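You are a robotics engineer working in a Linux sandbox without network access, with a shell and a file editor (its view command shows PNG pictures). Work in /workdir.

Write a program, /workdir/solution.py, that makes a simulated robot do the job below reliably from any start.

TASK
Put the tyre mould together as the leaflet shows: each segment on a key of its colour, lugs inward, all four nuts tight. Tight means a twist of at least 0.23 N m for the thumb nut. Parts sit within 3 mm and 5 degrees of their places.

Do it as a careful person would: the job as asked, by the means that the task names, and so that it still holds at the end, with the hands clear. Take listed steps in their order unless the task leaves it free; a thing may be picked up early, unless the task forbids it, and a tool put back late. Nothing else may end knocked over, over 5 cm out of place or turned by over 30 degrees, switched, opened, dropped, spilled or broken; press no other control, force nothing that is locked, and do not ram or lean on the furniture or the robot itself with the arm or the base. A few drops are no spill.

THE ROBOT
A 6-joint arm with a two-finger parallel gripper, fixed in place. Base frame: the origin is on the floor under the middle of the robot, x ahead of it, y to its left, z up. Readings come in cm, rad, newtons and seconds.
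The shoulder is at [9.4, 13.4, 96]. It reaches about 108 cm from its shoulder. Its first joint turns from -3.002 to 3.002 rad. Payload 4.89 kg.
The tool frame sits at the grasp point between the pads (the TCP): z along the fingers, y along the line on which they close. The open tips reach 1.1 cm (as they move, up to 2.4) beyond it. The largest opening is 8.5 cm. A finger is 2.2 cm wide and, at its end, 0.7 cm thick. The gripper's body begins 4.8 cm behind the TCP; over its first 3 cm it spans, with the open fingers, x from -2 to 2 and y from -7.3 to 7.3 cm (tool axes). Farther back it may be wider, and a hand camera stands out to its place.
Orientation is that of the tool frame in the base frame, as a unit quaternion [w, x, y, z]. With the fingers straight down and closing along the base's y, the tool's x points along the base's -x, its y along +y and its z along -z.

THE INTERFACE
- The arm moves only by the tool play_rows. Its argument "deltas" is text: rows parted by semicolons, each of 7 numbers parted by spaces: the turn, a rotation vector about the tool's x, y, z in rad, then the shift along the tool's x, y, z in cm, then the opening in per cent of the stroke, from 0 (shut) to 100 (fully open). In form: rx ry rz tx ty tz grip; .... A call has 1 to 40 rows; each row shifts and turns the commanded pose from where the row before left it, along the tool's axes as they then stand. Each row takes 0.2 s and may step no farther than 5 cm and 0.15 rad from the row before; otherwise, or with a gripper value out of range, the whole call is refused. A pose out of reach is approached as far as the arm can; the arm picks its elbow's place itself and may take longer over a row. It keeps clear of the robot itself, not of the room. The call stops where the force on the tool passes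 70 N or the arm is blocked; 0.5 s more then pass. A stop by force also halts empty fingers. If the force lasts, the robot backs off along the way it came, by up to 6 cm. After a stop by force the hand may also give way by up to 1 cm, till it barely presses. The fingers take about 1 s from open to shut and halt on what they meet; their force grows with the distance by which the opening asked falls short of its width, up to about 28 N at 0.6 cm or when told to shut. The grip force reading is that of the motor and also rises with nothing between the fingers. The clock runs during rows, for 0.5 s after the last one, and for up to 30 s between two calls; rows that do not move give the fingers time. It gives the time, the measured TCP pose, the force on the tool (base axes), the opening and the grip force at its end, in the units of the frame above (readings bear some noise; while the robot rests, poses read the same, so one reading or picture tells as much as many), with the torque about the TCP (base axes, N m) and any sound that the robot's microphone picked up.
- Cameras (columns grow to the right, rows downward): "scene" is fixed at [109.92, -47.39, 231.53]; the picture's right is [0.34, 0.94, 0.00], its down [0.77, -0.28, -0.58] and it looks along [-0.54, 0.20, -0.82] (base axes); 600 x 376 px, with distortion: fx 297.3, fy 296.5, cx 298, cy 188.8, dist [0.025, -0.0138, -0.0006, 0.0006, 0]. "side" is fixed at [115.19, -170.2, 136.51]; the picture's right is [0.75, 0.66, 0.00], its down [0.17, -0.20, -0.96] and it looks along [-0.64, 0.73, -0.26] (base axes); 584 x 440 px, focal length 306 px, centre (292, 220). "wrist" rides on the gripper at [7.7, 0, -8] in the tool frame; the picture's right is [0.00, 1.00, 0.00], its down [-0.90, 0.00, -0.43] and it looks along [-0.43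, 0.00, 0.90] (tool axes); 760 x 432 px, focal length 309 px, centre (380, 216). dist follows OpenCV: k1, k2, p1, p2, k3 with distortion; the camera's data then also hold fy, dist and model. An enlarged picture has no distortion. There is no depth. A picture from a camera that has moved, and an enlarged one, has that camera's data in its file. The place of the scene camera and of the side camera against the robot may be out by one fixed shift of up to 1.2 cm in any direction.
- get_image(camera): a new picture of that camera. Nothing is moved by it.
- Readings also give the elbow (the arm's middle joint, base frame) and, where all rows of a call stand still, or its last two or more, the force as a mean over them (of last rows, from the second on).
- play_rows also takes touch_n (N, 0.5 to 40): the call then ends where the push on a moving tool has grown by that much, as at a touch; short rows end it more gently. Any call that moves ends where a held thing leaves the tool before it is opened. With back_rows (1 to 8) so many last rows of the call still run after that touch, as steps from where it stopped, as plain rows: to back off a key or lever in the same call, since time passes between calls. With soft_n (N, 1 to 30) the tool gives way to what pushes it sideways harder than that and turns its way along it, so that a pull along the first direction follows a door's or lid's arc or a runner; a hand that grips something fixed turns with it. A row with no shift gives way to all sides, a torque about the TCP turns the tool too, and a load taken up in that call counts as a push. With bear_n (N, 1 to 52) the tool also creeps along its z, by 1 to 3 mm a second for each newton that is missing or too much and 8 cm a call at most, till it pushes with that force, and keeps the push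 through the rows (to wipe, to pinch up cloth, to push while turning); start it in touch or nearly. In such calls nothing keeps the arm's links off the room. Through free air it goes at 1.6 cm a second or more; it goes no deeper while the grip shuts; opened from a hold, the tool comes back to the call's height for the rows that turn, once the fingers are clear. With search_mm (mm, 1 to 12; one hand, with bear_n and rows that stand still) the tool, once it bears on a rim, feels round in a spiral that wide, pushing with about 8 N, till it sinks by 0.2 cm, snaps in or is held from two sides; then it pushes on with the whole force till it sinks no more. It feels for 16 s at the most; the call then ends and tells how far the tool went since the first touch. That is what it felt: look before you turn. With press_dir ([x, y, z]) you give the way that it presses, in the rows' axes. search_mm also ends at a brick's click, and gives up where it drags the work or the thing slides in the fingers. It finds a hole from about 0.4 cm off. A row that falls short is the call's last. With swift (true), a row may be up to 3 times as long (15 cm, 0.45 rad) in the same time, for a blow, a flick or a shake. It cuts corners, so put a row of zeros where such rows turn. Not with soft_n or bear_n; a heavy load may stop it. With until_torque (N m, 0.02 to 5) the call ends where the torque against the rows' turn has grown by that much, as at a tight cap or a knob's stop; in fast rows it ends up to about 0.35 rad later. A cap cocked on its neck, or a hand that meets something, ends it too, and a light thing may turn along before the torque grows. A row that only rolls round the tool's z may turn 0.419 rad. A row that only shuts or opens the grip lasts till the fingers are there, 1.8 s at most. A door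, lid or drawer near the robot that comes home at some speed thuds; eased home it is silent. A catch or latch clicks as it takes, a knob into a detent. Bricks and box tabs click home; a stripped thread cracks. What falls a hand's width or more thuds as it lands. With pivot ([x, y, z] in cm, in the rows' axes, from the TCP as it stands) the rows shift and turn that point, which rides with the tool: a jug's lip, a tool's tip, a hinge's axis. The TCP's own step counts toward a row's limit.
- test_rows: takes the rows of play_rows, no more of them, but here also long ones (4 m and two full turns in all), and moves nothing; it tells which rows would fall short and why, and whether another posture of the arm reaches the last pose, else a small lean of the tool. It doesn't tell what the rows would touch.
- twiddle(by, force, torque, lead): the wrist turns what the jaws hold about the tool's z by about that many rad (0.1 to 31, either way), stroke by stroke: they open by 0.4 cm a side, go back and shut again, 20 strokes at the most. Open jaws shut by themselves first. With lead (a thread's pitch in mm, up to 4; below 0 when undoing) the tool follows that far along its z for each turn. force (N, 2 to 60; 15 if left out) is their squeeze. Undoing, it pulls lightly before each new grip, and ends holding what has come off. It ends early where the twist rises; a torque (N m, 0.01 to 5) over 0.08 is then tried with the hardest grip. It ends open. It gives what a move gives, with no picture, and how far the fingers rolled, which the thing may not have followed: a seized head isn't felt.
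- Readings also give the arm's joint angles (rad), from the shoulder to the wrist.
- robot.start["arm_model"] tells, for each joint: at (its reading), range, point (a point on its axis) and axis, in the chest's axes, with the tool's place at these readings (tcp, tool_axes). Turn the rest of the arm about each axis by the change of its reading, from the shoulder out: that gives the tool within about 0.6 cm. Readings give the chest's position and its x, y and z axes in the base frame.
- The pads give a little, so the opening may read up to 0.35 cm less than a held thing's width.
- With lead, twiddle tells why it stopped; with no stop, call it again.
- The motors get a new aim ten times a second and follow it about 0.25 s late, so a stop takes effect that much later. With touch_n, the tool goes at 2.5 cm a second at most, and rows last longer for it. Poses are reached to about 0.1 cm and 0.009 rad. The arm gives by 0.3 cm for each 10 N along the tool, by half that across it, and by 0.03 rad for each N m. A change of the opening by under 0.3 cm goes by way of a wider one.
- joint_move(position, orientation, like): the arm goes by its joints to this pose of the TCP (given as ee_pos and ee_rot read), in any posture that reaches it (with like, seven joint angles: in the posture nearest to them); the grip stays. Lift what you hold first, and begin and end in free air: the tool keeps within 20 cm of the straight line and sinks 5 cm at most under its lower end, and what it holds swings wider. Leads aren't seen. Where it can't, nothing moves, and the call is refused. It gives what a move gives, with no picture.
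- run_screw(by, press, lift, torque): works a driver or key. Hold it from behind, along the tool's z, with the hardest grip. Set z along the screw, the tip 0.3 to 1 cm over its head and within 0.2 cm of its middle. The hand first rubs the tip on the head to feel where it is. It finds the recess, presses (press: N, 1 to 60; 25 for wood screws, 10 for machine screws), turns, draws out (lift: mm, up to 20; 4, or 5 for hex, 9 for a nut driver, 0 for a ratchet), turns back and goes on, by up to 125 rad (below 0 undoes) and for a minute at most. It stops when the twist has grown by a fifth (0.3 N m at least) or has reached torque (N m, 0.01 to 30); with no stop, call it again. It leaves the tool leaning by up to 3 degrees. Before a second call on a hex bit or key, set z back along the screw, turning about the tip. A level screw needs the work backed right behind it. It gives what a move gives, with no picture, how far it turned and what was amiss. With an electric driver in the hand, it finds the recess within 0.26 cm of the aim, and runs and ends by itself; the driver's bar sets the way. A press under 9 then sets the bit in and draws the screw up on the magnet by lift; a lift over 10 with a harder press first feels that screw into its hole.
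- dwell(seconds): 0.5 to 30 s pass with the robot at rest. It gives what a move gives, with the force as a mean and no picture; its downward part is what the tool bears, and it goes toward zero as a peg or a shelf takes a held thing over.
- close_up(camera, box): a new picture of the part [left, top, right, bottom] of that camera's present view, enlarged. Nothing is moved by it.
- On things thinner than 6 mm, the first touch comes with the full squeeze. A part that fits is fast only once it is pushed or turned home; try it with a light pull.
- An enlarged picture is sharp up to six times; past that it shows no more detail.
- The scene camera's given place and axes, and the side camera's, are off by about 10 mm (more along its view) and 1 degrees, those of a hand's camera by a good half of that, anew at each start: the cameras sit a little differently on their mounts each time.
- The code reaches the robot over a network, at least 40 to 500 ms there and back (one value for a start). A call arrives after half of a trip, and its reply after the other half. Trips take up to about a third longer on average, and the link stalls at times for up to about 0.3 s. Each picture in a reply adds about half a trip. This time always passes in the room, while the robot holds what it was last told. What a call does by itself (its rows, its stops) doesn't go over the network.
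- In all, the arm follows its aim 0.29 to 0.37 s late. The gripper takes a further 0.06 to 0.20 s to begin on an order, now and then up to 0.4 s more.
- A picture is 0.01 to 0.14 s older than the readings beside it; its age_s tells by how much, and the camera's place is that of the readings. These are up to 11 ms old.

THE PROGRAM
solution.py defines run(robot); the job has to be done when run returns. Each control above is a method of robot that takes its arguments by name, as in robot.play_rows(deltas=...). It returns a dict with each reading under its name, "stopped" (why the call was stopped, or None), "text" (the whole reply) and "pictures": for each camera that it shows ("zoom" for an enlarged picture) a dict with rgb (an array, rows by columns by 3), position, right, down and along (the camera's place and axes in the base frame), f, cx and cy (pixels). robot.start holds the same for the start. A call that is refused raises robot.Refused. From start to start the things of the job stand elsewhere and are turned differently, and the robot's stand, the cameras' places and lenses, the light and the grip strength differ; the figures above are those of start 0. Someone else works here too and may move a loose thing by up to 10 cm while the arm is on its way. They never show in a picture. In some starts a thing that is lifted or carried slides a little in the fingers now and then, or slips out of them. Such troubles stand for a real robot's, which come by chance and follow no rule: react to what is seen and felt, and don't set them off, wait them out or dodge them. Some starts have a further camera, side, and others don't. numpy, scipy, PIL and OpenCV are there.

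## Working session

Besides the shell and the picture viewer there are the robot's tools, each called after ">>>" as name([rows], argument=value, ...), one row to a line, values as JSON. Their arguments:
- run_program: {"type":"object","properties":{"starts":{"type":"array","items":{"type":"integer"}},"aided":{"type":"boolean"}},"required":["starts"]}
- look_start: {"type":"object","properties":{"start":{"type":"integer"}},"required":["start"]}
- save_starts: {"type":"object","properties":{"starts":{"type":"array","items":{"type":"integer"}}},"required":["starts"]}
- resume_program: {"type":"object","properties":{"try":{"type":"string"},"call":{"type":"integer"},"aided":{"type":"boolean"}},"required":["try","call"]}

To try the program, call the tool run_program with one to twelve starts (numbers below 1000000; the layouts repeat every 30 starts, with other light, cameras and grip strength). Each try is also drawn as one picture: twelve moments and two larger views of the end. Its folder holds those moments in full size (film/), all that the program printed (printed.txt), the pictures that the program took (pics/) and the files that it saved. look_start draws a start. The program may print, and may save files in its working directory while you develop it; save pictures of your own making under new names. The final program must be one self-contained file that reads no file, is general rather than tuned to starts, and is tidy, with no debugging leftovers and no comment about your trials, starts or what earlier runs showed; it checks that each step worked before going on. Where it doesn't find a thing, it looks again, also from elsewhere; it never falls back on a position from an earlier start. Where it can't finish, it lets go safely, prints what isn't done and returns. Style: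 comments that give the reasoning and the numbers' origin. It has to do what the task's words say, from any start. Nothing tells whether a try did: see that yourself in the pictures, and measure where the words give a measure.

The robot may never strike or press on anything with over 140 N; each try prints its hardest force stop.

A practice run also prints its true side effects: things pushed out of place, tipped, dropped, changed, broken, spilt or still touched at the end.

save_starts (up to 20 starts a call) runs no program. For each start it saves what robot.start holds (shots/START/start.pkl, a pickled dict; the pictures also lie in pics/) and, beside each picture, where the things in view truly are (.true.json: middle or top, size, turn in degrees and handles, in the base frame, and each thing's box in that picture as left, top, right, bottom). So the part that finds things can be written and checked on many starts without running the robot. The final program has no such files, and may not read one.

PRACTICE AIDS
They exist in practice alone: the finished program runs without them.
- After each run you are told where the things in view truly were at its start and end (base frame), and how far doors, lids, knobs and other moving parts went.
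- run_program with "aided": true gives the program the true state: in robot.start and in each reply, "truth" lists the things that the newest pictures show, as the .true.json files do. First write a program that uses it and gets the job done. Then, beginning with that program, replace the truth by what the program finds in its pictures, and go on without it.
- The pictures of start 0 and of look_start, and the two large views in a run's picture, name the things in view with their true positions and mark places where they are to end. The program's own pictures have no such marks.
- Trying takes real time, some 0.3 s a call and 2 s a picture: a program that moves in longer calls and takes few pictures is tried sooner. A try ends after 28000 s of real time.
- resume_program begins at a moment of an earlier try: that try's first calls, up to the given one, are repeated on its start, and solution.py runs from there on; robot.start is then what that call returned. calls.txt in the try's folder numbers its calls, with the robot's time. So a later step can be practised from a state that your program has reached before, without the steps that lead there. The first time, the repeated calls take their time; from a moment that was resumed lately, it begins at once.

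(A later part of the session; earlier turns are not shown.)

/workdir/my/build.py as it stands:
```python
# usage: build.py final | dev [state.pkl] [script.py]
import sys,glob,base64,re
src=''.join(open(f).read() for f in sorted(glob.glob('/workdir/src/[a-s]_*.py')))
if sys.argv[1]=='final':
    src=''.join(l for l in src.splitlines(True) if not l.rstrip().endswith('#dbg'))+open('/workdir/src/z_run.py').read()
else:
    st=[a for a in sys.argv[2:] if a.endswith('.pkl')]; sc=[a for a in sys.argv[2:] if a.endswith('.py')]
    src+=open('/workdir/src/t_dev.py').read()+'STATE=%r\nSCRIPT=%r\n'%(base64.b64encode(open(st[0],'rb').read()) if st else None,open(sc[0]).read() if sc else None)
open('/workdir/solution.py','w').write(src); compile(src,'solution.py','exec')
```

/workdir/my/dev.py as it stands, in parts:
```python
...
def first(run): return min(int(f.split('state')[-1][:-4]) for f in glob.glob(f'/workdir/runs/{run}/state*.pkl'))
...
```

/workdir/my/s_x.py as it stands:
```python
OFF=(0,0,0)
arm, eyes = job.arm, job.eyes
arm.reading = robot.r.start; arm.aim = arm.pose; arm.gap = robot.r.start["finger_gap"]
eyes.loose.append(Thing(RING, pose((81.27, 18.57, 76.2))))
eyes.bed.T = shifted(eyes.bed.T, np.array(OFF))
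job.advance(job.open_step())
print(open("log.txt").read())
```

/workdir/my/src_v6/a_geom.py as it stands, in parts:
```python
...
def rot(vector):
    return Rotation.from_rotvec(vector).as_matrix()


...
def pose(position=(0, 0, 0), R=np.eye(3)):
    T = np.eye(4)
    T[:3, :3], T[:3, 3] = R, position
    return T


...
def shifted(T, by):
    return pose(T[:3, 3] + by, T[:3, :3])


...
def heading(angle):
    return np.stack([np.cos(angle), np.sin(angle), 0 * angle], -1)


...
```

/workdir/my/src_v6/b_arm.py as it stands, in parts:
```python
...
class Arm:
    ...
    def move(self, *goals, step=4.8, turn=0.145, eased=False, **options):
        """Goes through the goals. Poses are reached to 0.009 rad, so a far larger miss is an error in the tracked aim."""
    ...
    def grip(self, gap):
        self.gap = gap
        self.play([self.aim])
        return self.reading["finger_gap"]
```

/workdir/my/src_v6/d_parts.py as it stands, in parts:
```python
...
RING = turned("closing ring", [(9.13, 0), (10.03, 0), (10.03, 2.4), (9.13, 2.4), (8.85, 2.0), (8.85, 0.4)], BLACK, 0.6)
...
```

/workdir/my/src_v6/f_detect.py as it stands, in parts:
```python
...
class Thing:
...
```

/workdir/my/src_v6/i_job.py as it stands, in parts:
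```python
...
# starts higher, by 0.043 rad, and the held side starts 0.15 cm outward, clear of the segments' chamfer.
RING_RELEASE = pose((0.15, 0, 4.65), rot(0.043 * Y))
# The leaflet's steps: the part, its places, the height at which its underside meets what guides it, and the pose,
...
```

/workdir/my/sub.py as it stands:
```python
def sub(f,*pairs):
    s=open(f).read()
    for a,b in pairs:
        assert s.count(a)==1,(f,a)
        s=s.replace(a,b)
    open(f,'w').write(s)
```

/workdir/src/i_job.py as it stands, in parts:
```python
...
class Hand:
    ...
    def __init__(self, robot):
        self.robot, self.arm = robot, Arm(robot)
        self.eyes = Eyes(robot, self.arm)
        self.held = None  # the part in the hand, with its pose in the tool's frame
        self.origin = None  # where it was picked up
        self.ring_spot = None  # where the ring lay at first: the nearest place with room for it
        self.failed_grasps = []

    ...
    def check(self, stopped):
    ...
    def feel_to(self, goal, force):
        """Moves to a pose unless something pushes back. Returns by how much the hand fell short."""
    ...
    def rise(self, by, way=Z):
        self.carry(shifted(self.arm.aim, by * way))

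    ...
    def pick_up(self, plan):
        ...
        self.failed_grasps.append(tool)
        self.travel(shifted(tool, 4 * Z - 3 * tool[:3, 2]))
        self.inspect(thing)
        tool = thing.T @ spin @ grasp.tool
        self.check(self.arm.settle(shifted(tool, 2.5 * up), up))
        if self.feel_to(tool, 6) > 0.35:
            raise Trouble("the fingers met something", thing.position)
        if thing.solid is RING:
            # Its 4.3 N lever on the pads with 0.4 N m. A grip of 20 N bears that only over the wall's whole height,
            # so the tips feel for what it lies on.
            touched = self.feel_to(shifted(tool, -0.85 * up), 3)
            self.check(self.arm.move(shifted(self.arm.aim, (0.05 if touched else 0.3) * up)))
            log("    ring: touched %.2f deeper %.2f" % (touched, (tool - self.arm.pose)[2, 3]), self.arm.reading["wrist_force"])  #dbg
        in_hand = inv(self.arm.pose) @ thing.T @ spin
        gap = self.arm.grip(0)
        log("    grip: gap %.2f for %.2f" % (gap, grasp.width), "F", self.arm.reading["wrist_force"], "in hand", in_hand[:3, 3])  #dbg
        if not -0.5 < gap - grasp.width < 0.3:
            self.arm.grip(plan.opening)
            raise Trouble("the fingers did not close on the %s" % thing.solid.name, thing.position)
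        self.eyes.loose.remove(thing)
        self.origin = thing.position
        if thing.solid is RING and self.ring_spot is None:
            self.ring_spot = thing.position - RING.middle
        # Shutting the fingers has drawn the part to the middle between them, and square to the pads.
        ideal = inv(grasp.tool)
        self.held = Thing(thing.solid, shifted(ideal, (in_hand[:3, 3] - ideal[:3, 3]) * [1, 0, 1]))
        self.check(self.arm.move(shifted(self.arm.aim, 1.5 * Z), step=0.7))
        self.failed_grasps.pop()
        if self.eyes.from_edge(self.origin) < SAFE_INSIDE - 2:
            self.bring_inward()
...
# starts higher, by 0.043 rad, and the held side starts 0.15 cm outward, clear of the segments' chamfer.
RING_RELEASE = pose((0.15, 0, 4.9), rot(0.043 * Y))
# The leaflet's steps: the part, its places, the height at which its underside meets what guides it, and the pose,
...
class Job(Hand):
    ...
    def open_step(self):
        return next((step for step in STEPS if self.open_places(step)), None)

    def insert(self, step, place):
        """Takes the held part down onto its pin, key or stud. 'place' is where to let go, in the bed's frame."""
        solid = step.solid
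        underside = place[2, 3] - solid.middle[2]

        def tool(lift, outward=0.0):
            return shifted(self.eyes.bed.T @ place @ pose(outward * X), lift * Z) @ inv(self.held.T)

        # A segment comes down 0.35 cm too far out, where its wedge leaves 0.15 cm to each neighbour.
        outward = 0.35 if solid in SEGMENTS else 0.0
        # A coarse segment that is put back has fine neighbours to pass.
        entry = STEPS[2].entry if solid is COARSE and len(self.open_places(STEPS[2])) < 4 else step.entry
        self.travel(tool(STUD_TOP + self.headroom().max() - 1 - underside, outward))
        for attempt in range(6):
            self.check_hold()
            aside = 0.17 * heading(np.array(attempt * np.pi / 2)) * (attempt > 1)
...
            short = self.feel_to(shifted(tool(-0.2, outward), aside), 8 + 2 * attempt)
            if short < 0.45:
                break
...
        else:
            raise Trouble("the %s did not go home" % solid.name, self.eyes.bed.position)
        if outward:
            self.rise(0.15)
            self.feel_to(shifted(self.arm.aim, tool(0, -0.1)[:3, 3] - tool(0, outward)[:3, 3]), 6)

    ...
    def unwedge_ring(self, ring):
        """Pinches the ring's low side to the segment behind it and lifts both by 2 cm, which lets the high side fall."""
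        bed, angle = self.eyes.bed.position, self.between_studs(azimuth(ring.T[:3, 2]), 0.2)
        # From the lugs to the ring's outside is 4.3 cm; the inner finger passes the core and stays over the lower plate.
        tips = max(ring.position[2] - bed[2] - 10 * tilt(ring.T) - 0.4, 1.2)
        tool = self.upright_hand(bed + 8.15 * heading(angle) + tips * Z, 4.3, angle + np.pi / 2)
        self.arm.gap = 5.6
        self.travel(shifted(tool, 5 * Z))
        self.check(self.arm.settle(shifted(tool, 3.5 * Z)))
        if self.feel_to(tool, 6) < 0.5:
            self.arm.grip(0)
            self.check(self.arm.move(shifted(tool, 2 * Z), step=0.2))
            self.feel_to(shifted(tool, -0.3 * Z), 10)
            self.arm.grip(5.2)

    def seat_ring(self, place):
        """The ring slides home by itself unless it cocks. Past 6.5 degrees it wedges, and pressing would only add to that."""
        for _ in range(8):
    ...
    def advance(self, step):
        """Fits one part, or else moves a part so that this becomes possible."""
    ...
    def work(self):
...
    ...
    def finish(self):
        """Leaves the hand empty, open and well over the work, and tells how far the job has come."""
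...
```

```bash
cd /workdir; cat > my/s_flush.tpl <<'E'
arm, eyes = job.arm, job.eyes
arm.reading = robot.r.start; arm.aim = arm.pose; arm.gap = robot.r.start["finger_gap"]
eyes.loose.append(Thing(RING, pose((81.27, 18.57, 76.2))))
true = eyes.bed.T; eyes.bed.T = shifted(true, np.array(OFF))
seat = job.seat_ring
def again(place):
    eyes.bed.T = true
    return seat(place)
job.seat_ring = again
job.advance(job.open_step())
print("".join(l for l in open("log.txt") if "hold" in l or "sighting" in l or "touch" in l))
E
(echo "OFF=(0.15,0,0)"; cat my/s_flush.tpl) > my/s_x.py; python3 my/build.py dev my/s111.pkl my/s_x.py
```

```text
(no output)
```

>>> resume_program(try="runs/046_start111", call=400)

```text
start 111: the program ran to its end; ended at 792 s after 52 calls; force stops 0; side effects: none; picture: runs/051_start111/film.png
truly, at the start (base frame, cm): keyed bed middle [53.0, 38.9, 78.4], turned -45.0 degrees; lower sidewall plate middle [81.3, 18.7, 75.9], turned -45.0 degrees; bead core middle [36.2, 33.4, 75.1], turned -45.0 degrees; closing ring middle [81.3, 18.7, 76.0], turned -45.0 degrees; upper sidewall plate middle [32.7, 68.1, 76.7], turned -45.0 degrees; coarse tread segment middle [8.7, 54.7, 75.5], turned 139.0 degrees; fine tread segment middle [70.7, 27.8, 77.0], turned 40.0 degrees; coarse tread segment middle [25.2, 55.3, 77.0], turned -45.0 degrees; fine tread segment middle [62.1, 17.5, 77.1], turned -43.0 degrees; coarse tread segment middle [7.1, 68.4, 76.2], turned 98.0 degrees; fine tread segment middle [63.5, 2.1, 76.8], turned -133.0 degrees; coarse tread segment middle [17.8, 61.7, 77.0], turned -121.0 degrees; fine tread segment middle [79.1, -0.7, 76.8], turned -48.0 degrees; distance bush middle [44.4, 61.1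, 77.0], turned -12.0 degrees; distance bush middle [24.5, 49.7, 77.0], turned 28.0 degrees; distance bush middle [53.9, 79.3, 76.2], turned 178.0 degrees
truly, at the end (base frame, cm): keyed bed middle [53.0, 38.9, 78.4], turned -45.0 degrees; lower sidewall plate middle [53.0, 38.9, 76.9], turned -37.0 degrees; bead core middle [53.0, 38.9, 79.1], turned -39.0 degrees; closing ring middle [53.1, 38.8, 77.0], turned -33.0 degrees; upper sidewall plate middle [32.7, 68.1, 76.7], turned -45.0 degrees; coarse tread segment middle [58.1, 44.0, 78.0], turned -45.0 degrees; fine tread segment middle [53.0, 31.7, 78.0], turned 180.0 degrees; coarse tread segment middle [48.0, 43.9, 78.0], turned 45.0 degrees; fine tread segment middle [60.2, 38.9, 78.0], turned -90.0 degrees; coarse tread segment middle [48.0, 33.8, 78.0], turned 135.0 degrees; fine tread segment middle [45.9, 38.9, 78.0], turned 90.0 degrees; coarse tread segment middle [58.3, 33.7, 78.0], turned -135.0 degrees; fine tread segment middle [53.1, 46.0, 78.0], turned 0.0 degrees; distance bush middle [44.4, 61.1, 77.0], turned -12.0 degrees; distance bush middle [24.5, 49.7, 77.0], turned 28.0 degrees; distance bush middle [53.9, 79.3, 76.2], turned 178.0 degrees
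#459     feel: short 0.30 [ 0.01  0.05 -0.3 ] F [-0.5  0.5  0.5] touch
#460     ring: touched 0.30 deeper 0.55 [-0.1  0.4  1.1]
#465     hold: moved [0.18 0.02 0.41] turned [-1.28  0.12 -1.67] score 0.71 gap 1.22
#481     sighting: closing ring off [-0.08 -0.07  1.75] turned [ 7.71 -5.82  0.67] score 0.75 judged 0.61
#491     feel: short 0.26 [ 0.01  0.   -0.26] F [-0.7  0.5  0.1] touch
#502     sighting: closing ring off [-0.16 -0.01  0.07] turned [-0.01  0.36 -0.  ] score 0.77 judged 0.45

real 99 cpu 13 robot 791 MB 359
```

```bash
cd /workdir; (echo "OFF=(-0.15,0,0)"; cat my/s_flush.tpl) > my/s_x.py; python3 my/build.py dev my/s111.pkl my/s_x.py
```

```text
(no output)
```

>>> resume_program(try="runs/046_start111", call=400)

```text
start 111: the program ran to its end; ended at 750 s after 31 calls; force stops 0; side effects: none; picture: runs/052_start111/film.png
truly, at the start (base frame, cm): keyed bed middle [53.0, 38.9, 78.4], turned -45.0 degrees; lower sidewall plate middle [81.3, 18.7, 75.9], turned -45.0 degrees; bead core middle [36.2, 33.4, 75.1], turned -45.0 degrees; closing ring middle [81.3, 18.7, 76.0], turned -45.0 degrees; upper sidewall plate middle [32.7, 68.1, 76.7], turned -45.0 degrees; coarse tread segment middle [8.7, 54.7, 75.5], turned 139.0 degrees; fine tread segment middle [70.7, 27.8, 77.0], turned 40.0 degrees; coarse tread segment middle [25.2, 55.3, 77.0], turned -45.0 degrees; fine tread segment middle [62.1, 17.5, 77.1], turned -43.0 degrees; coarse tread segment middle [7.1, 68.4, 76.2], turned 98.0 degrees; fine tread segment middle [63.5, 2.1, 76.8], turned -133.0 degrees; coarse tread segment middle [17.8, 61.7, 77.0], turned -121.0 degrees; fine tread segment middle [79.1, -0.7, 76.8], turned -48.0 degrees; distance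 bush middle [44.4, 61.1, 77.0], turned -12.0 degrees; distance bush middle [24.5, 49.7, 77.0], turned 28.0 degrees; distance bush middle [53.9, 79.3, 76.2], turned 178.0 degrees
truly, at the end (base frame, cm): keyed bed middle [53.0, 38.9, 78.4], turned -45.0 degrees; lower sidewall plate middle [53.0, 38.9, 76.9], turned -37.0 degrees; bead core middle [53.0, 38.9, 79.1], turned -39.0 degrees; closing ring middle [52.9, 38.8, 77.0], turned -33.0 degrees; upper sidewall plate middle [32.7, 68.1, 76.7], turned -45.0 degrees; coarse tread segment middle [58.1, 43.9, 78.0], turned -45.0 degrees; fine tread segment middle [53.0, 31.7, 78.0], turned 180.0 degrees; coarse tread segment middle [47.9, 44.0, 78.0], turned 45.0 degrees; fine tread segment middle [60.2, 38.9, 78.0], turned -90.0 degrees; coarse tread segment middle [48.0, 33.8, 78.0], turned 135.0 degrees; fine tread segment middle [45.9, 38.9, 78.0], turned 90.0 degrees; coarse tread segment middle [58.1, 33.8, 78.0], turned -135.0 degrees; fine tread segment middle [53.1, 46.0, 78.0], turned 0.0 degrees; distance bush middle [44.4, 61.1, 77.0], turned -12.0 degrees; distance bush middle [24.5, 49.7, 77.0], turned 28.0 degrees; distance bush middle [53.9, 79.3, 76.2], turned 178.0 degrees
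#459     feel: short 0.30 [ 0.01  0.05 -0.3 ] F [-0.5  0.5  0.5] touch
#460     ring: touched 0.30 deeper 0.55 [-0.1  0.4  1.1]
#465     hold: moved [0.16 0.02 0.37] turned [-1.42  0.1  -1.53] score 0.69 gap 1.22
#481     sighting: closing ring off [0.   0.16 0.09] turned [-1.25  0.42  0.07] score 0.77 judged 0.33

real 49 cpu 7 robot 749 MB 358
```

```bash
cd /workdir; (echo "OFF=(0,0.15,0)"; cat my/s_flush.tpl) > my/s_x.py; python3 my/build.py dev my/s111.pkl my/s_x.py
```

```text
(no output)
```

>>> resume_program(try="runs/046_start111", call=400)

```text
start 111: the program ran to its end; ended at 787 s after 52 calls; force stops 0; side effects: none; picture: runs/053_start111/film.png
truly, at the start (base frame, cm): keyed bed middle [53.0, 38.9, 78.4], turned -45.0 degrees; lower sidewall plate middle [81.3, 18.7, 75.9], turned -45.0 degrees; bead core middle [36.2, 33.4, 75.1], turned -45.0 degrees; closing ring middle [81.3, 18.7, 76.0], turned -45.0 degrees; upper sidewall plate middle [32.7, 68.1, 76.7], turned -45.0 degrees; coarse tread segment middle [8.7, 54.7, 75.5], turned 139.0 degrees; fine tread segment middle [70.7, 27.8, 77.0], turned 40.0 degrees; coarse tread segment middle [25.2, 55.3, 77.0], turned -45.0 degrees; fine tread segment middle [62.1, 17.5, 77.1], turned -43.0 degrees; coarse tread segment middle [7.1, 68.4, 76.2], turned 98.0 degrees; fine tread segment middle [63.5, 2.1, 76.8], turned -133.0 degrees; coarse tread segment middle [17.8, 61.7, 77.0], turned -121.0 degrees; fine tread segment middle [79.1, -0.7, 76.8], turned -48.0 degrees; distance bush middle [44.4, 61.1, 77.0], turned -12.0 degrees; distance bush middle [24.5, 49.7, 77.0], turned 28.0 degrees; distance bush middle [53.9, 79.3, 76.2], turned 178.0 degrees
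truly, at the end (base frame, cm): keyed bed middle [53.0, 38.9, 78.4], turned -45.0 degrees; lower sidewall plate middle [53.0, 38.9, 76.9], turned -37.0 degrees; bead core middle [53.0, 38.9, 79.1], turned -39.0 degrees; closing ring middle [53.2, 38.9, 77.0], turned -32.0 degrees; upper sidewall plate middle [32.7, 68.1, 76.7], turned -45.0 degrees; coarse tread segment middle [58.3, 44.1, 78.0], turned -45.0 degrees; fine tread segment middle [53.1, 31.7, 78.0], turned 180.0 degrees; coarse tread segment middle [48.0, 44.0, 78.0], turned 45.0 degrees; fine tread segment middle [60.3, 38.9, 78.0], turned -90.0 degrees; coarse tread segment middle [48.0, 33.9, 78.0], turned 135.0 degrees; fine tread segment middle [45.9, 38.9, 78.0], turned 90.0 degrees; coarse tread segment middle [58.2, 33.8, 78.0], turned -135.0 degrees; fine tread segment middle [53.0, 46.1, 78.0], turned 0.0 degrees; distance bush middle [44.4, 61.1, 77.0], turned -12.0 degrees; distance bush middle [24.5, 49.7, 77.0], turned 28.0 degrees; distance bush middle [53.9, 79.3, 76.2], turned 178.0 degrees
#459     feel: short 0.29 [-0.02  0.04 -0.29] F [-0.1  0.4  0.4] touch
#460     ring: touched 0.29 deeper 0.56 [-0.1  0.3  1. ]
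#465     hold: moved [ 0.11 -0.02  0.37] turned [-1.4   0.25 -1.93] score 0.71 gap 1.25
#481     sighting: closing ring off [ 0.07 -0.14  2.06] turned [10.24  5.47  0.37] score 0.73 judged 0.64
#502     sighting: closing ring off [-0.02 -0.11  0.05] turned [-0.3   0.15 -0.01] score 0.81 judged 0.55

real 96 cpu 11 robot 786 MB 358
```

```bash
cd /workdir; (echo "OFF=(0,-0.15,0)"; cat my/s_flush.tpl) > my/s_x.py; python3 my/build.py dev my/s111.pkl my/s_x.py
```

```text
(no output)
```

>>> resume_program(try="runs/046_start111", call=400)

```text
start 111: the program ran to its end; ended at 748 s after 31 calls; force stops 0; side effects: none; picture: runs/054_start111/film.png
truly, at the start (base frame, cm): keyed bed middle [53.0, 38.9, 78.4], turned -45.0 degrees; lower sidewall plate middle [81.3, 18.7, 75.9], turned -45.0 degrees; bead core middle [36.2, 33.4, 75.1], turned -45.0 degrees; closing ring middle [81.3, 18.7, 76.0], turned -45.0 degrees; upper sidewall plate middle [32.7, 68.1, 76.7], turned -45.0 degrees; coarse tread segment middle [8.7, 54.7, 75.5], turned 139.0 degrees; fine tread segment middle [70.7, 27.8, 77.0], turned 40.0 degrees; coarse tread segment middle [25.2, 55.3, 77.0], turned -45.0 degrees; fine tread segment middle [62.1, 17.5, 77.1], turned -43.0 degrees; coarse tread segment middle [7.1, 68.4, 76.2], turned 98.0 degrees; fine tread segment middle [63.5, 2.1, 76.8], turned -133.0 degrees; coarse tread segment middle [17.8, 61.7, 77.0], turned -121.0 degrees; fine tread segment middle [79.1, -0.7, 76.8], turned -48.0 degrees; distance bush middle [44.4, 61.1, 77.0], turned -12.0 degrees; distance bush middle [24.5, 49.7, 77.0], turned 28.0 degrees; distance bush middle [53.9, 79.3, 76.2], turned 178.0 degrees
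truly, at the end (base frame, cm): keyed bed middle [53.0, 38.9, 78.4], turned -45.0 degrees; lower sidewall plate middle [53.0, 38.9, 76.9], turned -37.0 degrees; bead core middle [53.0, 38.9, 79.1], turned -39.0 degrees; closing ring middle [52.9, 38.9, 77.0], turned -34.0 degrees; upper sidewall plate middle [32.7, 68.1, 76.7], turned -45.0 degrees; coarse tread segment middle [58.1, 43.9, 78.0], turned -45.0 degrees; fine tread segment middle [53.0, 31.7, 78.0], turned -179.0 degrees; coarse tread segment middle [48.0, 44.0, 78.0], turned 45.0 degrees; fine tread segment middle [60.2, 38.9, 78.0], turned -90.0 degrees; coarse tread segment middle [48.0, 33.8, 78.0], turned 135.0 degrees; fine tread segment middle [45.9, 38.9, 78.0], turned 90.0 degrees; coarse tread segment middle [58.1, 33.8, 78.0], turned -135.0 degrees; fine tread segment middle [53.0, 46.1, 78.0], turned 0.0 degrees; distance bush middle [44.4, 61.1, 77.0], turned -12.0 degrees; distance bush middle [24.5, 49.7, 77.0], turned 28.0 degrees; distance bush middle [53.9, 79.3, 76.2], turned 178.0 degrees
#459     feel: short 0.28 [-0.    0.05 -0.28] F [-0.3  0.6  0.3] touch
#460     ring: touched 0.28 deeper 0.56 [-0.2  0.3  1. ]
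#465     hold: moved [ 0.06 -0.01  0.38] turned [-1.18 -0.23 -1.36] score 0.71 gap 1.2
#481     sighting: closing ring off [0.1  0.11 0.08] turned [-0.81  0.58 -0.01] score 0.82 judged 0.37

real 50 cpu 6 robot 747 MB 358
```

```bash
cd /workdir; python3 - <<'E'
exec(open('/workdir/my/sub.py').read())
sub('src/i_job.py',
('''            # Its 4.3 N lever on the pads with 0.4 N m. A grip of 20 N bears that only over the wall's whole height,
            # so the tips feel for what it lies on.
            touched = self.feel_to(shifted(tool, -0.85 * up), 3)
            self.check(self.arm.move(shifted(self.arm.aim, (0.05 if touched else 0.3) * up)))
''','''            # Its weight levers on the pads with 42 N cm, so a weak grip needs all 2 cm of its wall. The tips feel for
            # the board and go up by what can be spared, which lets the ring go lower over the segments.
            touched = self.feel_to(shifted(tool, -0.85 * up), 3)
            spare = np.clip(2.0 - 42 / self.strength, 0.05, 0.3)
            self.check(self.arm.move(shifted(self.arm.aim, (spare if touched else spare + 0.25) * up)))
'''),
('''        self.origin = thing.position
''','''        self.origin, self.strength = thing.position, self.arm.reading["gripper_force"]
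'''),
('''        self.ring_spot = None ''','''        self.strength = 1.0  # N, of the last grip
        self.ring_spot = None '''),
('pose((0.15, 0, 4.9), rot(0.043 * Y))','pose((0.15, 0, 4.65), rot(0.043 * Y))'),
('''            if short < 0.45:
''','''            # With the ring, the inner fingertip may meet the segments first.
            if short < (0.7 if solid is RING else 0.45):
'''),
('''            self.feel_to(shifted(tool, -0.3 * Z), 10)
''','''            self.feel_to(shifted(tool, -0.3 * Z), 10)
            # The pinch has drawn the segment outward.
            self.rise(0.15)
            self.feel_to(shifted(self.arm.aim, -0.4 * heading(angle)), 6)
'''),
)
E
cat > my/s_flush.tpl <<'E'
arm, eyes = job.arm, job.eyes
arm.reading = robot.r.start; arm.aim = arm.pose; arm.gap = robot.r.start["finger_gap"]
eyes.loose.append(Thing(RING, pose((81.27, 18.57, 76.2))))
job.strength = 20
if CORETEST:
    arm.gap = 6.9; job.feel_to(shifted(arm.aim, -7 * Z), 6); arm.grip(0); print("core grip", arm.reading["finger_gap"], arm.reading["gripper_force"]); arm.grip(6.1); job.rise(7)
true = eyes.bed.T; eyes.bed.T = shifted(true, np.array(OFF))
seat = job.seat_ring
def again(place):
    eyes.bed.T = true
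    return seat(place)
job.seat_ring = again
job.advance(job.open_step()); print(job.strength)
print("".join(l for l in open("log.txt") if "hold" in l or "sighting" in l or "feel" in l))
E
(echo "OFF=(0.15,0,0);CORETEST=1"; cat my/s_flush.tpl) > my/s_x.py; python3 my/build.py dev my/s111.pkl my/s_x.py
```

```text
(no output)
```

>>> resume_program(try="runs/046_start111", call=400)

```text
start 111: the program ran to its end; ended at 799 s after 58 calls; force stops 0; side effects: none; picture: runs/055_start111/film.png
truly, at the start (base frame, cm): keyed bed middle [53.0, 38.9, 78.4], turned -45.0 degrees; lower sidewall plate middle [81.3, 18.7, 75.9], turned -45.0 degrees; bead core middle [36.2, 33.4, 75.1], turned -45.0 degrees; closing ring middle [81.3, 18.7, 76.0], turned -45.0 degrees; upper sidewall plate middle [32.7, 68.1, 76.7], turned -45.0 degrees; coarse tread segment middle [8.7, 54.7, 75.5], turned 139.0 degrees; fine tread segment middle [70.7, 27.8, 77.0], turned 40.0 degrees; coarse tread segment middle [25.2, 55.3, 77.0], turned -45.0 degrees; fine tread segment middle [62.1, 17.5, 77.1], turned -43.0 degrees; coarse tread segment middle [7.1, 68.4, 76.2], turned 98.0 degrees; fine tread segment middle [63.5, 2.1, 76.8], turned -133.0 degrees; coarse tread segment middle [17.8, 61.7, 77.0], turned -121.0 degrees; fine tread segment middle [79.1, -0.7, 76.8], turned -48.0 degrees; distance bush middle [44.4, 61.1, 77.0], turned -12.0 degrees; distance bush middle [24.5, 49.7, 77.0], turned 28.0 degrees; distance bush middle [53.9, 79.3, 76.2], turned 178.0 degrees
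truly, at the end (base frame, cm): keyed bed middle [53.0, 38.9, 78.4], turned -45.0 degrees; lower sidewall plate middle [53.0, 38.9, 76.9], turned -37.0 degrees; bead core middle [53.0, 38.9, 79.1], turned -39.0 degrees; closing ring middle [52.9, 38.8, 77.0], turned -36.0 degrees; upper sidewall plate middle [32.7, 68.1, 76.7], turned -45.0 degrees; coarse tread segment middle [58.1, 43.9, 78.0], turned -45.0 degrees; fine tread segment middle [53.0, 31.7, 78.0], turned 180.0 degrees; coarse tread segment middle [48.0, 44.0, 78.0], turned 45.0 degrees; fine tread segment middle [60.1, 38.9, 78.0], turned -90.0 degrees; coarse tread segment middle [48.0, 33.8, 78.0], turned 135.0 degrees; fine tread segment middle [45.9, 38.9, 78.0], turned 90.0 degrees; coarse tread segment middle [58.1, 33.8, 78.0], turned -135.0 degrees; fine tread segment middle [53.0, 46.1, 78.0], turned -1.0 degrees; distance bush middle [44.4, 61.1, 77.0], turned -12.0 degrees; distance bush middle [24.5, 49.7, 77.0], turned 28.0 degrees; distance bush middle [53.9, 79.3, 76.2], turned 178.0 degrees
core grip 5.32 19.2
20.0
#451     feel: short 0.00 [0.1  0.08 0.  ] F [ 0.  -0.5  0. ] 
#462     feel: short -0.04 [ 0.05 -0.03  0.04] F [0.2 0.3 0.1] 
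#463     feel: short 0.28 [ 0.03 -0.04 -0.28] F [ 0.7 -0.2  0.8] touch
#469     hold: moved [ 0.21 -0.01  0.43] turned [-1.34  0.8  -1.5 ] score 0.69 gap 1.23
#474     feel: short 0.22 [-0.05  0.06 -0.22] F [-1.  -0.9  2. ] 
#485     sighting: closing ring off [-0.03 -0.21  2.17] turned [12.57 -0.67  0.47] score 0.74 judged 0.60
#492     feel: short 0.06 [ 0.05 -0.06 -0.06] F [ 0.2  0.1 -0.2] 
#495     feel: short 0.55 [ 0.06 -0.04 -0.55] F [ 0.2 -0.3 -0.9] touch
#497     feel: short 0.17 [-0.12 -0.13  0.14] F [ 0.8  1.4 -2.4] touch
#508     sighting: closing ring off [0.01 0.17 0.08] turned [-0.71  0.08  0.02] score 0.83 judged 0.34

real 125 cpu 11 robot 799 MB 356
```

```bash
cd /workdir; (echo "OFF=(0,0.15,0);CORETEST=0"; cat my/s_flush.tpl) > my/s_x.py; python3 my/build.py dev my/s111.pkl my/s_x.py
```

```text
(no output)
```

>>> resume_program(try="runs/046_start111", call=400)

```text
start 111: the program ran to its end; ended at 793 s after 54 calls; force stops 0; side effects: none; picture: runs/056_start111/film.png
truly, at the start (base frame, cm): keyed bed middle [53.0, 38.9, 78.4], turned -45.0 degrees; lower sidewall plate middle [81.3, 18.7, 75.9], turned -45.0 degrees; bead core middle [36.2, 33.4, 75.1], turned -45.0 degrees; closing ring middle [81.3, 18.7, 76.0], turned -45.0 degrees; upper sidewall plate middle [32.7, 68.1, 76.7], turned -45.0 degrees; coarse tread segment middle [8.7, 54.7, 75.5], turned 139.0 degrees; fine tread segment middle [70.7, 27.8, 77.0], turned 40.0 degrees; coarse tread segment middle [25.2, 55.3, 77.0], turned -45.0 degrees; fine tread segment middle [62.1, 17.5, 77.1], turned -43.0 degrees; coarse tread segment middle [7.1, 68.4, 76.2], turned 98.0 degrees; fine tread segment middle [63.5, 2.1, 76.8], turned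 -133.0 degrees; coarse tread segment middle [17.8, 61.7, 77.0], turned -121.0 degrees; fine tread segment middle [79.1, -0.7, 76.8], turned -48.0 degrees; distance bush middle [44.4, 61.1, 77.0], turned -12.0 degrees; distance bush middle [24.5, 49.7, 77.0], turned 28.0 degrees; distance bush middle [53.9, 79.3, 76.2], turned 178.0 degrees
truly, at the end (base frame, cm): keyed bed middle [53.0, 38.9, 78.4], turned -45.0 degrees; lower sidewall plate middle [53.0, 38.9, 76.9], turned -37.0 degrees; bead core middle [53.0, 38.9, 79.1], turned -39.0 degrees; closing ring middle [52.9, 38.8, 77.0], turned -33.0 degrees; upper sidewall plate middle [32.7, 68.1, 76.7], turned -45.0 degrees; coarse tread segment middle [58.1, 43.9, 78.0], turned -45.0 degrees; fine tread segment middle [53.1, 31.7, 78.0], turned 180.0 degrees; coarse tread segment middle [47.9, 44.0, 78.0], turned 45.0 degrees; fine tread segment middle [60.2, 38.9, 78.0], turned -90.0 degrees; coarse tread segment middle [48.0, 33.8, 78.0], turned 135.0 degrees; fine tread segment middle [45.9, 38.9, 78.0], turned 90.0 degrees; coarse tread segment middle [58.1, 33.8, 78.0], turned -135.0 degrees; fine tread segment middle [53.0, 46.0, 78.0], turned 0.0 degrees; distance bush middle [44.4, 61.1, 77.0], turned -12.0 degrees; distance bush middle [24.5, 49.7, 77.0], turned 28.0 degrees; distance bush middle [53.9, 79.3, 76.2], turned 178.0 degrees
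19.7
#458     feel: short 0.05 [ 0.04  0.05 -0.05] F [ 0.3 -0.2 -0.4] 
#459     feel: short 0.30 [ 0.01  0.05 -0.3 ] F [-0.5  0.5  0.5] touch
#465     hold: moved [0.18 0.01 0.38] turned [-1.51  0.24 -1.61] score 0.70 gap 1.22
#470     feel: short 0.28 [-0.03 -0.02 -0.28] F [-1.3 -1.3  3.7] 
#481     sighting: closing ring off [ 0.01 -0.11  1.8 ] turned [9.82 2.69 1.52] score 0.74 judged 0.63
#488     feel: short -0.01 [0.02 0.04 0.01] F [0.5 1.2 0. ] 
#491     feel: short 0.34 [-0.05  0.01 -0.34] F [-1.6  0.  -0.7] touch
#493     feel: short 0.11 [-0.1  -0.06  0.14] F [ 2.7  3.7 -3. ] 
#504     sighting: closing ring off [-0.07  0.14  0.06] turned [-0.35  0.29  0.03] score 0.83 judged 0.49

real 106 cpu 11 robot 792 MB 356
```

```bash
cd /workdir; cat > my/s_x.py <<'E'
arm, eyes = job.arm, job.eyes; robot.limit = time.time() + 1300
arm.reading = robot.r.start; arm.aim = arm.pose; arm.gap = robot.r.start["finger_gap"]
eyes.loose.append(Thing(RING, pose((81.27, 18.57, 76.2))))
job.strength = 20
job.work(); job.finish()
E
python3 my/build.py dev my/s111.pkl my/s_x.py
```

```text
(no output)
```

>>> resume_program(try="runs/046_start111", call=400)

```text
start 111: the program ran to its end; ended at 1588 s after 290 calls; force stops 0; side effects: none; picture: runs/057_start111/film.png
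truly, at the start (base frame, cm): keyed bed middle [53.0, 38.9, 78.4], turned -45.0 degrees; lower sidewall plate middle [81.3, 18.7, 75.9], turned -45.0 degrees; bead core middle [36.2, 33.4, 75.1], turned -45.0 degrees; closing ring middle [81.3, 18.7, 76.0], turned -45.0 degrees; upper sidewall plate middle [32.7, 68.1, 76.7], turned -45.0 degrees; coarse tread segment middle [8.7, 54.7, 75.5], turned 139.0 degrees; fine tread segment middle [70.7, 27.8, 77.0], turned 40.0 degrees; coarse tread segment middle [25.2, 55.3, 77.0], turned -45.0 degrees; fine tread segment middle [62.1, 17.5, 77.1], turned -43.0 degrees; coarse tread segment middle [7.1, 68.4, 76.2], turned 98.0 degrees; fine tread segment middle [63.5, 2.1, 76.8], turned -133.0 degrees; coarse tread segment middle [17.8, 61.7, 77.0], turned -121.0 degrees; fine tread segment middle [79.1, -0.7, 76.8], turned -48.0 degrees; distance bush middle [44.4, 61.1, 77.0], turned -12.0 degrees; distance bush middle [24.5, 49.7, 77.0], turned 28.0 degrees; distance bush middle [53.9, 79.3, 76.2], turned 178.0 degrees
truly, at the end (base frame, cm): keyed bed middle [53.0, 38.9, 78.4], turned -45.0 degrees; bead core middle [53.0, 38.9, 79.1], turned -39.0 degrees; closing ring middle [53.0, 38.8, 77.0], turned -33.0 degrees; upper sidewall plate middle [52.9, 38.9, 81.5], turned -45.0 degrees; fine tread segment middle [53.0, 31.7, 78.0], turned -179.0 degrees; coarse tread segment middle [48.0, 43.9, 78.0], turned 45.0 degrees; fine tread segment middle [60.2, 38.9, 78.0], turned -90.0 degrees; coarse tread segment middle [47.9, 33.8, 78.0], turned 136.0 degrees; coarse tread segment middle [58.1, 33.8, 78.0], turned -135.0 degrees; fine tread segment middle [53.1, 46.0, 78.0], turned 0.0 degrees; distance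 bush middle [41.6, 38.9, 78.0], turned -10.0 degrees; distance bush middle [53.0, 27.5, 78.0], turned 170.0 degrees; thumb nut middle [53.0, 27.5, 82.2], turned 75.0 degrees; thumb nut middle [64.4, 38.9, 81.8], turned -147.0 degrees; thumb nut middle [41.6, 38.9, 81.8], turned 25.0 degrees; closing ring board middle [73.5, 17.7, 74.8], turned -45.0 degrees
Traceback (most recent call last):
  File "solution.py", line 1931, in run
    exec(SCRIPT, dict(globals(), job=job, robot=robot)) if SCRIPT else (job.work(), job.finish())
    ~~~~^^^^^^^^^^^^^^^^^^^^^^^^^^^^^^^^^^^^^^^^^^^^^^^
  File "<string>", line 5, in <module>
  File "solution.py", line 1858, in work
    self.tighten(*self.to_tighten[-1])
    ~~~~~~~~~~~~^^^^^^^^^^^^^^^^^^^^^^
  File "solution.py", line 1814, in tighten
    tight = self.feel_to(tool, 6) < 0.35 and self.run_down()
                                             ~~~~~~~~~~~~~^^
  File "solution.py", line 1800, in run_down
    if self.wring(TIGHT):
       ~~~~~~~~~~^^^^^^^
  File "solution.py", line 1789, in wring
    self.check(self.arm.move(self.arm.aim @ pose(R=rot(-flats * NUT_FLAT * Z))))
               ~~~~~~~~~~~~~^^^^^^^^^^^^^^^^^^^^^^^^^^^^^^^^^^^^^^^^^^^^^^^^^^^
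  File "solution.py", line 207, in move
    stopped = self.play(self.path(goals, step, turn, eased), **options)
  File "solution.py", line 190, in play
    self.reading = self.robot.play_rows(deltas=self.rows(chunk[1:]), **options)
                   ~~~~~~~~~~~~~~~~~~~~^^^^^^^^^^^^^^^^^^^^^^^^^^^^^^^^^^^^^^^^
  File "solution.py", line 1896, in call
    if time.time() > self.limit: raise TimeoutError("dev limit")
                                 ^^^^^^^^^^^^^^^^^^^^^^^^^^^^^^^
TimeoutError: dev limit

real 1391 cpu 24 robot 1588 MB 355
```

```bash
cd /workdir; grep -E "wring|hold:|TROUBLE|sighting: (clos|upper)" runs/057_start111/log.txt | cut -c1-190 | head -70
```

```text
#465     hold: moved [ 0.06 -0.01  0.39] turned [-1.13 -0.02 -1.37] score 0.71 gap 1.2
#481     sighting: closing ring off [-0.11  0.08  0.07] turned [-0.45  0.06  0.02] score 0.82 judged 0.41
#494     hold: moved [-0.05  0.   -0.  ] turned [0.15 0.08 0.  ] score 0.66 gap 1.69
#515     hold: moved [-0.01 -0.03  0.  ] turned [-0.08  0.09  0.  ] score 0.65 gap 1.71
#536     hold: moved [-0.15 -0.04  0.07] turned [ 0.62  1.27 -0.1 ] score 0.75 gap 1.78
#559     hold: moved [-0.16  0.02  0.17] turned [-0.31  0.84  0.07] score 0.72 gap 1.81
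#580     hold: moved [-0.01 -0.03  0.06] turned [ 0.01 -0.16  0.21] score 0.57 gap 4.01
#588     sighting: upper plate off [-0.07  0.02 -0.01] turned [-0.14  0.21  0.05] score 0.63 judged 0.57
#601     hold: moved [-0.02 -0.01 -0.02] turned [-0.   -0.02 -0.  ] score 0.43 gap 2.73
#622     hold: moved [ 0.01 -0.   -0.03] turned [-0.   -0.07 -0.  ] score 0.41 gap 2.75
#643     hold: moved [ 0.02 -0.03 -0.13] turned [-1.83 -3.11 -0.03] score 0.51 gap 2.72
#666     hold: moved [-0.03 -0.01 -0.03] turned [-0.  -0.1 -0. ] score 0.52 gap 2.75
#684     wring 0.24: last 0.57 back 1.0 gap 2.71 grip 19.6 F [-0.3  0.4  0.5] [0.01 0.   0.01] 
#689     wring 0.24: last 0.55 back 6.0 gap 2.74 grip 20.1 F [-4.3 -0.2  0.5] [0.17 0.11 0.01] 
#694     wring 0.24: last -0.22 back 6.0 gap 2.73 grip 19.5 F [-0.2  0.4 -0.9] [-0.01 -0.04 -0.17] stopped in row 10: the torque grew by th
#698     wring 0.35: last 0.29 back 1.0 gap 2.76 grip 20.0 F [-0.1 -0.3 -0.4] [-0.01 -0.02  0.1 ] 
#711     wring 0.24: last 0.39 back 1.0 gap 2.7 grip 20.3 F [-2.7  2.7  0.7] [0.11 0.09 0.01] 
#716     wring 0.24: last 0.56 back 6.0 gap 2.72 grip 19.6 F [ 1.9 -2.4 -0.6] [ 0.   -0.01  0.03] 
#721     wring 0.24: last -0.54 back 4.0 gap 2.72 grip 19.4 F [-0.1  0.5 -0.5] [ 0.04  0.02 -0.11] stopped in row 8: the torque grew by the
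#725     wring 0.35: last 0.49 back 0.0 gap 2.75 grip 19.7 F [-0.7  1.   0.5] [-0.03 -0.03  0.12] 
#738     wring 0.24: last 0.54 back 1.0 gap 2.81 grip 19.7 F [-2.   3.3 -0.4] [-0.02  0.    0.02] 
```

```bash
cd /workdir; python3 my/build.py final; cp solution.py my/final_v2.py; diff my/final_v1.py solution.py
```

```text
1210c1210,1211
<         if self.complete():
---
>         # What the ring hides, lying across the mould, will show once it is lifted off.
>         if self.complete() or any(thing.solid is RING and self.over_bed(thing) for thing in self.loose):
1336a1338,1339
>         self.strength = 1.0  # N, of the last grip
>         self.ring_spot = None  # where the ring lay at first: the nearest place with room for it
1454a1458,1463
>         if thing.solid is RING:
>             # Its weight levers on the pads with 42 N cm, so a weak grip needs all 2 cm of its wall. The tips feel for
>             # the board and go up by what can be spared, which lets the ring go lower over the segments.
>             touched = self.feel_to(shifted(tool, -0.85 * up), 3)
>             spare = np.clip(2.0 - 42 / self.strength, 0.05, 0.3)
>             self.check(self.arm.move(shifted(self.arm.aim, (spare if touched else spare + 0.25) * up)))
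1461c1470,1472
<         self.origin = thing.position
---
>         self.origin, self.strength = thing.position, self.arm.reading["gripper_force"]
>         if thing.solid is RING and self.ring_spot is None:
>             self.ring_spot = thing.position - RING.middle
1499a1511
>         back = thing.solid is RING and self.ring_spot is not None and (self.held or self.eyes.over_bed(thing))
1501c1513
<                 for spot in self.eyes.free_spots(thing) for R in rotations]
---
>                 for spot in ([self.ring_spot] if back else self.eyes.free_spots(thing)) for R in rotations]
1568c1580
<          Step(RING, [seat(0, 0, 1.2)], 4.8, RING_RELEASE),
---
>          Step(RING, [seat(0, 0, 1.2)], 5.1, RING_RELEASE),
1606a1619,1620
>         # A coarse segment that is put back has fine neighbours to pass.
>         entry = STEPS[2].entry if solid is COARSE and len(self.open_places(STEPS[2])) < 4 else step.entry
1611c1625
<             self.check(self.arm.settle(shifted(tool(step.entry + 0.4 - underside, outward), aside)))
---
>             self.check(self.arm.settle(shifted(tool(entry + 0.4 - underside, outward), aside)))
1613c1627,1628
<             if short < 0.45:
---
>             # With the ring, the inner fingertip may meet the segments first.
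>             if short < (0.7 if solid is RING else 0.45):
1615c1630
<             self.check(self.arm.move(tool(step.entry + 1.3 - underside, outward), step=1.0))
---
>             self.check(self.arm.move(tool(entry + 1.3 - underside, outward), step=1.0))
1672a1688,1690
>             # The pinch has drawn the segment outward.
>             self.rise(0.15)
>             self.feel_to(shifted(self.arm.aim, -0.4 * heading(angle)), 6)
1689c1707,1708
<         unsure = [(step.solid, place) for place in self.open_places(step)]
---
>         steps = [other for other in STEPS if other is step or other.solid in (*SEGMENTS, RING)]
>         unsure = [(other.solid, place) for other in steps for place in self.open_places(other)]
1695c1714,1718
<             if sits or thing and solid is RING and self.seat_ring(place):
---
>             if thing and solid is RING:
>                 # The ring can only go home round a full circle of segments; otherwise it has to come off again.
>                 sits = self.open_step() is STEPS[4] and (sits or self.seat_ring(place))
>                 thing = None if sits else self.sighting(self.look_at_mould(), RING, place)[0]
>             if sits:
1697c1720
<             elif thing and thing.score > 0.3 and solid is not RING:
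---
>             elif thing and (thing.score > 0.3 or solid is RING):
1719c1742
<         # What has fallen on the bed goes first.
---
>         # What has fallen on the bed goes first, and before all the ring, which covers the rest.
1720a1744,1745
>         if any(self.set_aside(thing) for thing in strays if thing.solid is RING):
>             raise Trouble("the closing ring lay across the mould", bed[:3, 3])
1798c1823
<         """Takes step after step, until all is done, a part stays lost, or eight attempts in a row have brought it no nearer."""
---
>         """Takes step after step, until all is done, a part stays lost, or 15 attempts in a row have brought it no nearer."""
1800c1825
<         while in_vain < 8 and self.eyes.fruitless < 2 and (self.open_step() or self.to_tighten):
---
>         while in_vain < 15 and self.eyes.fruitless < 2 and (self.open_step() or self.to_tighten):
```

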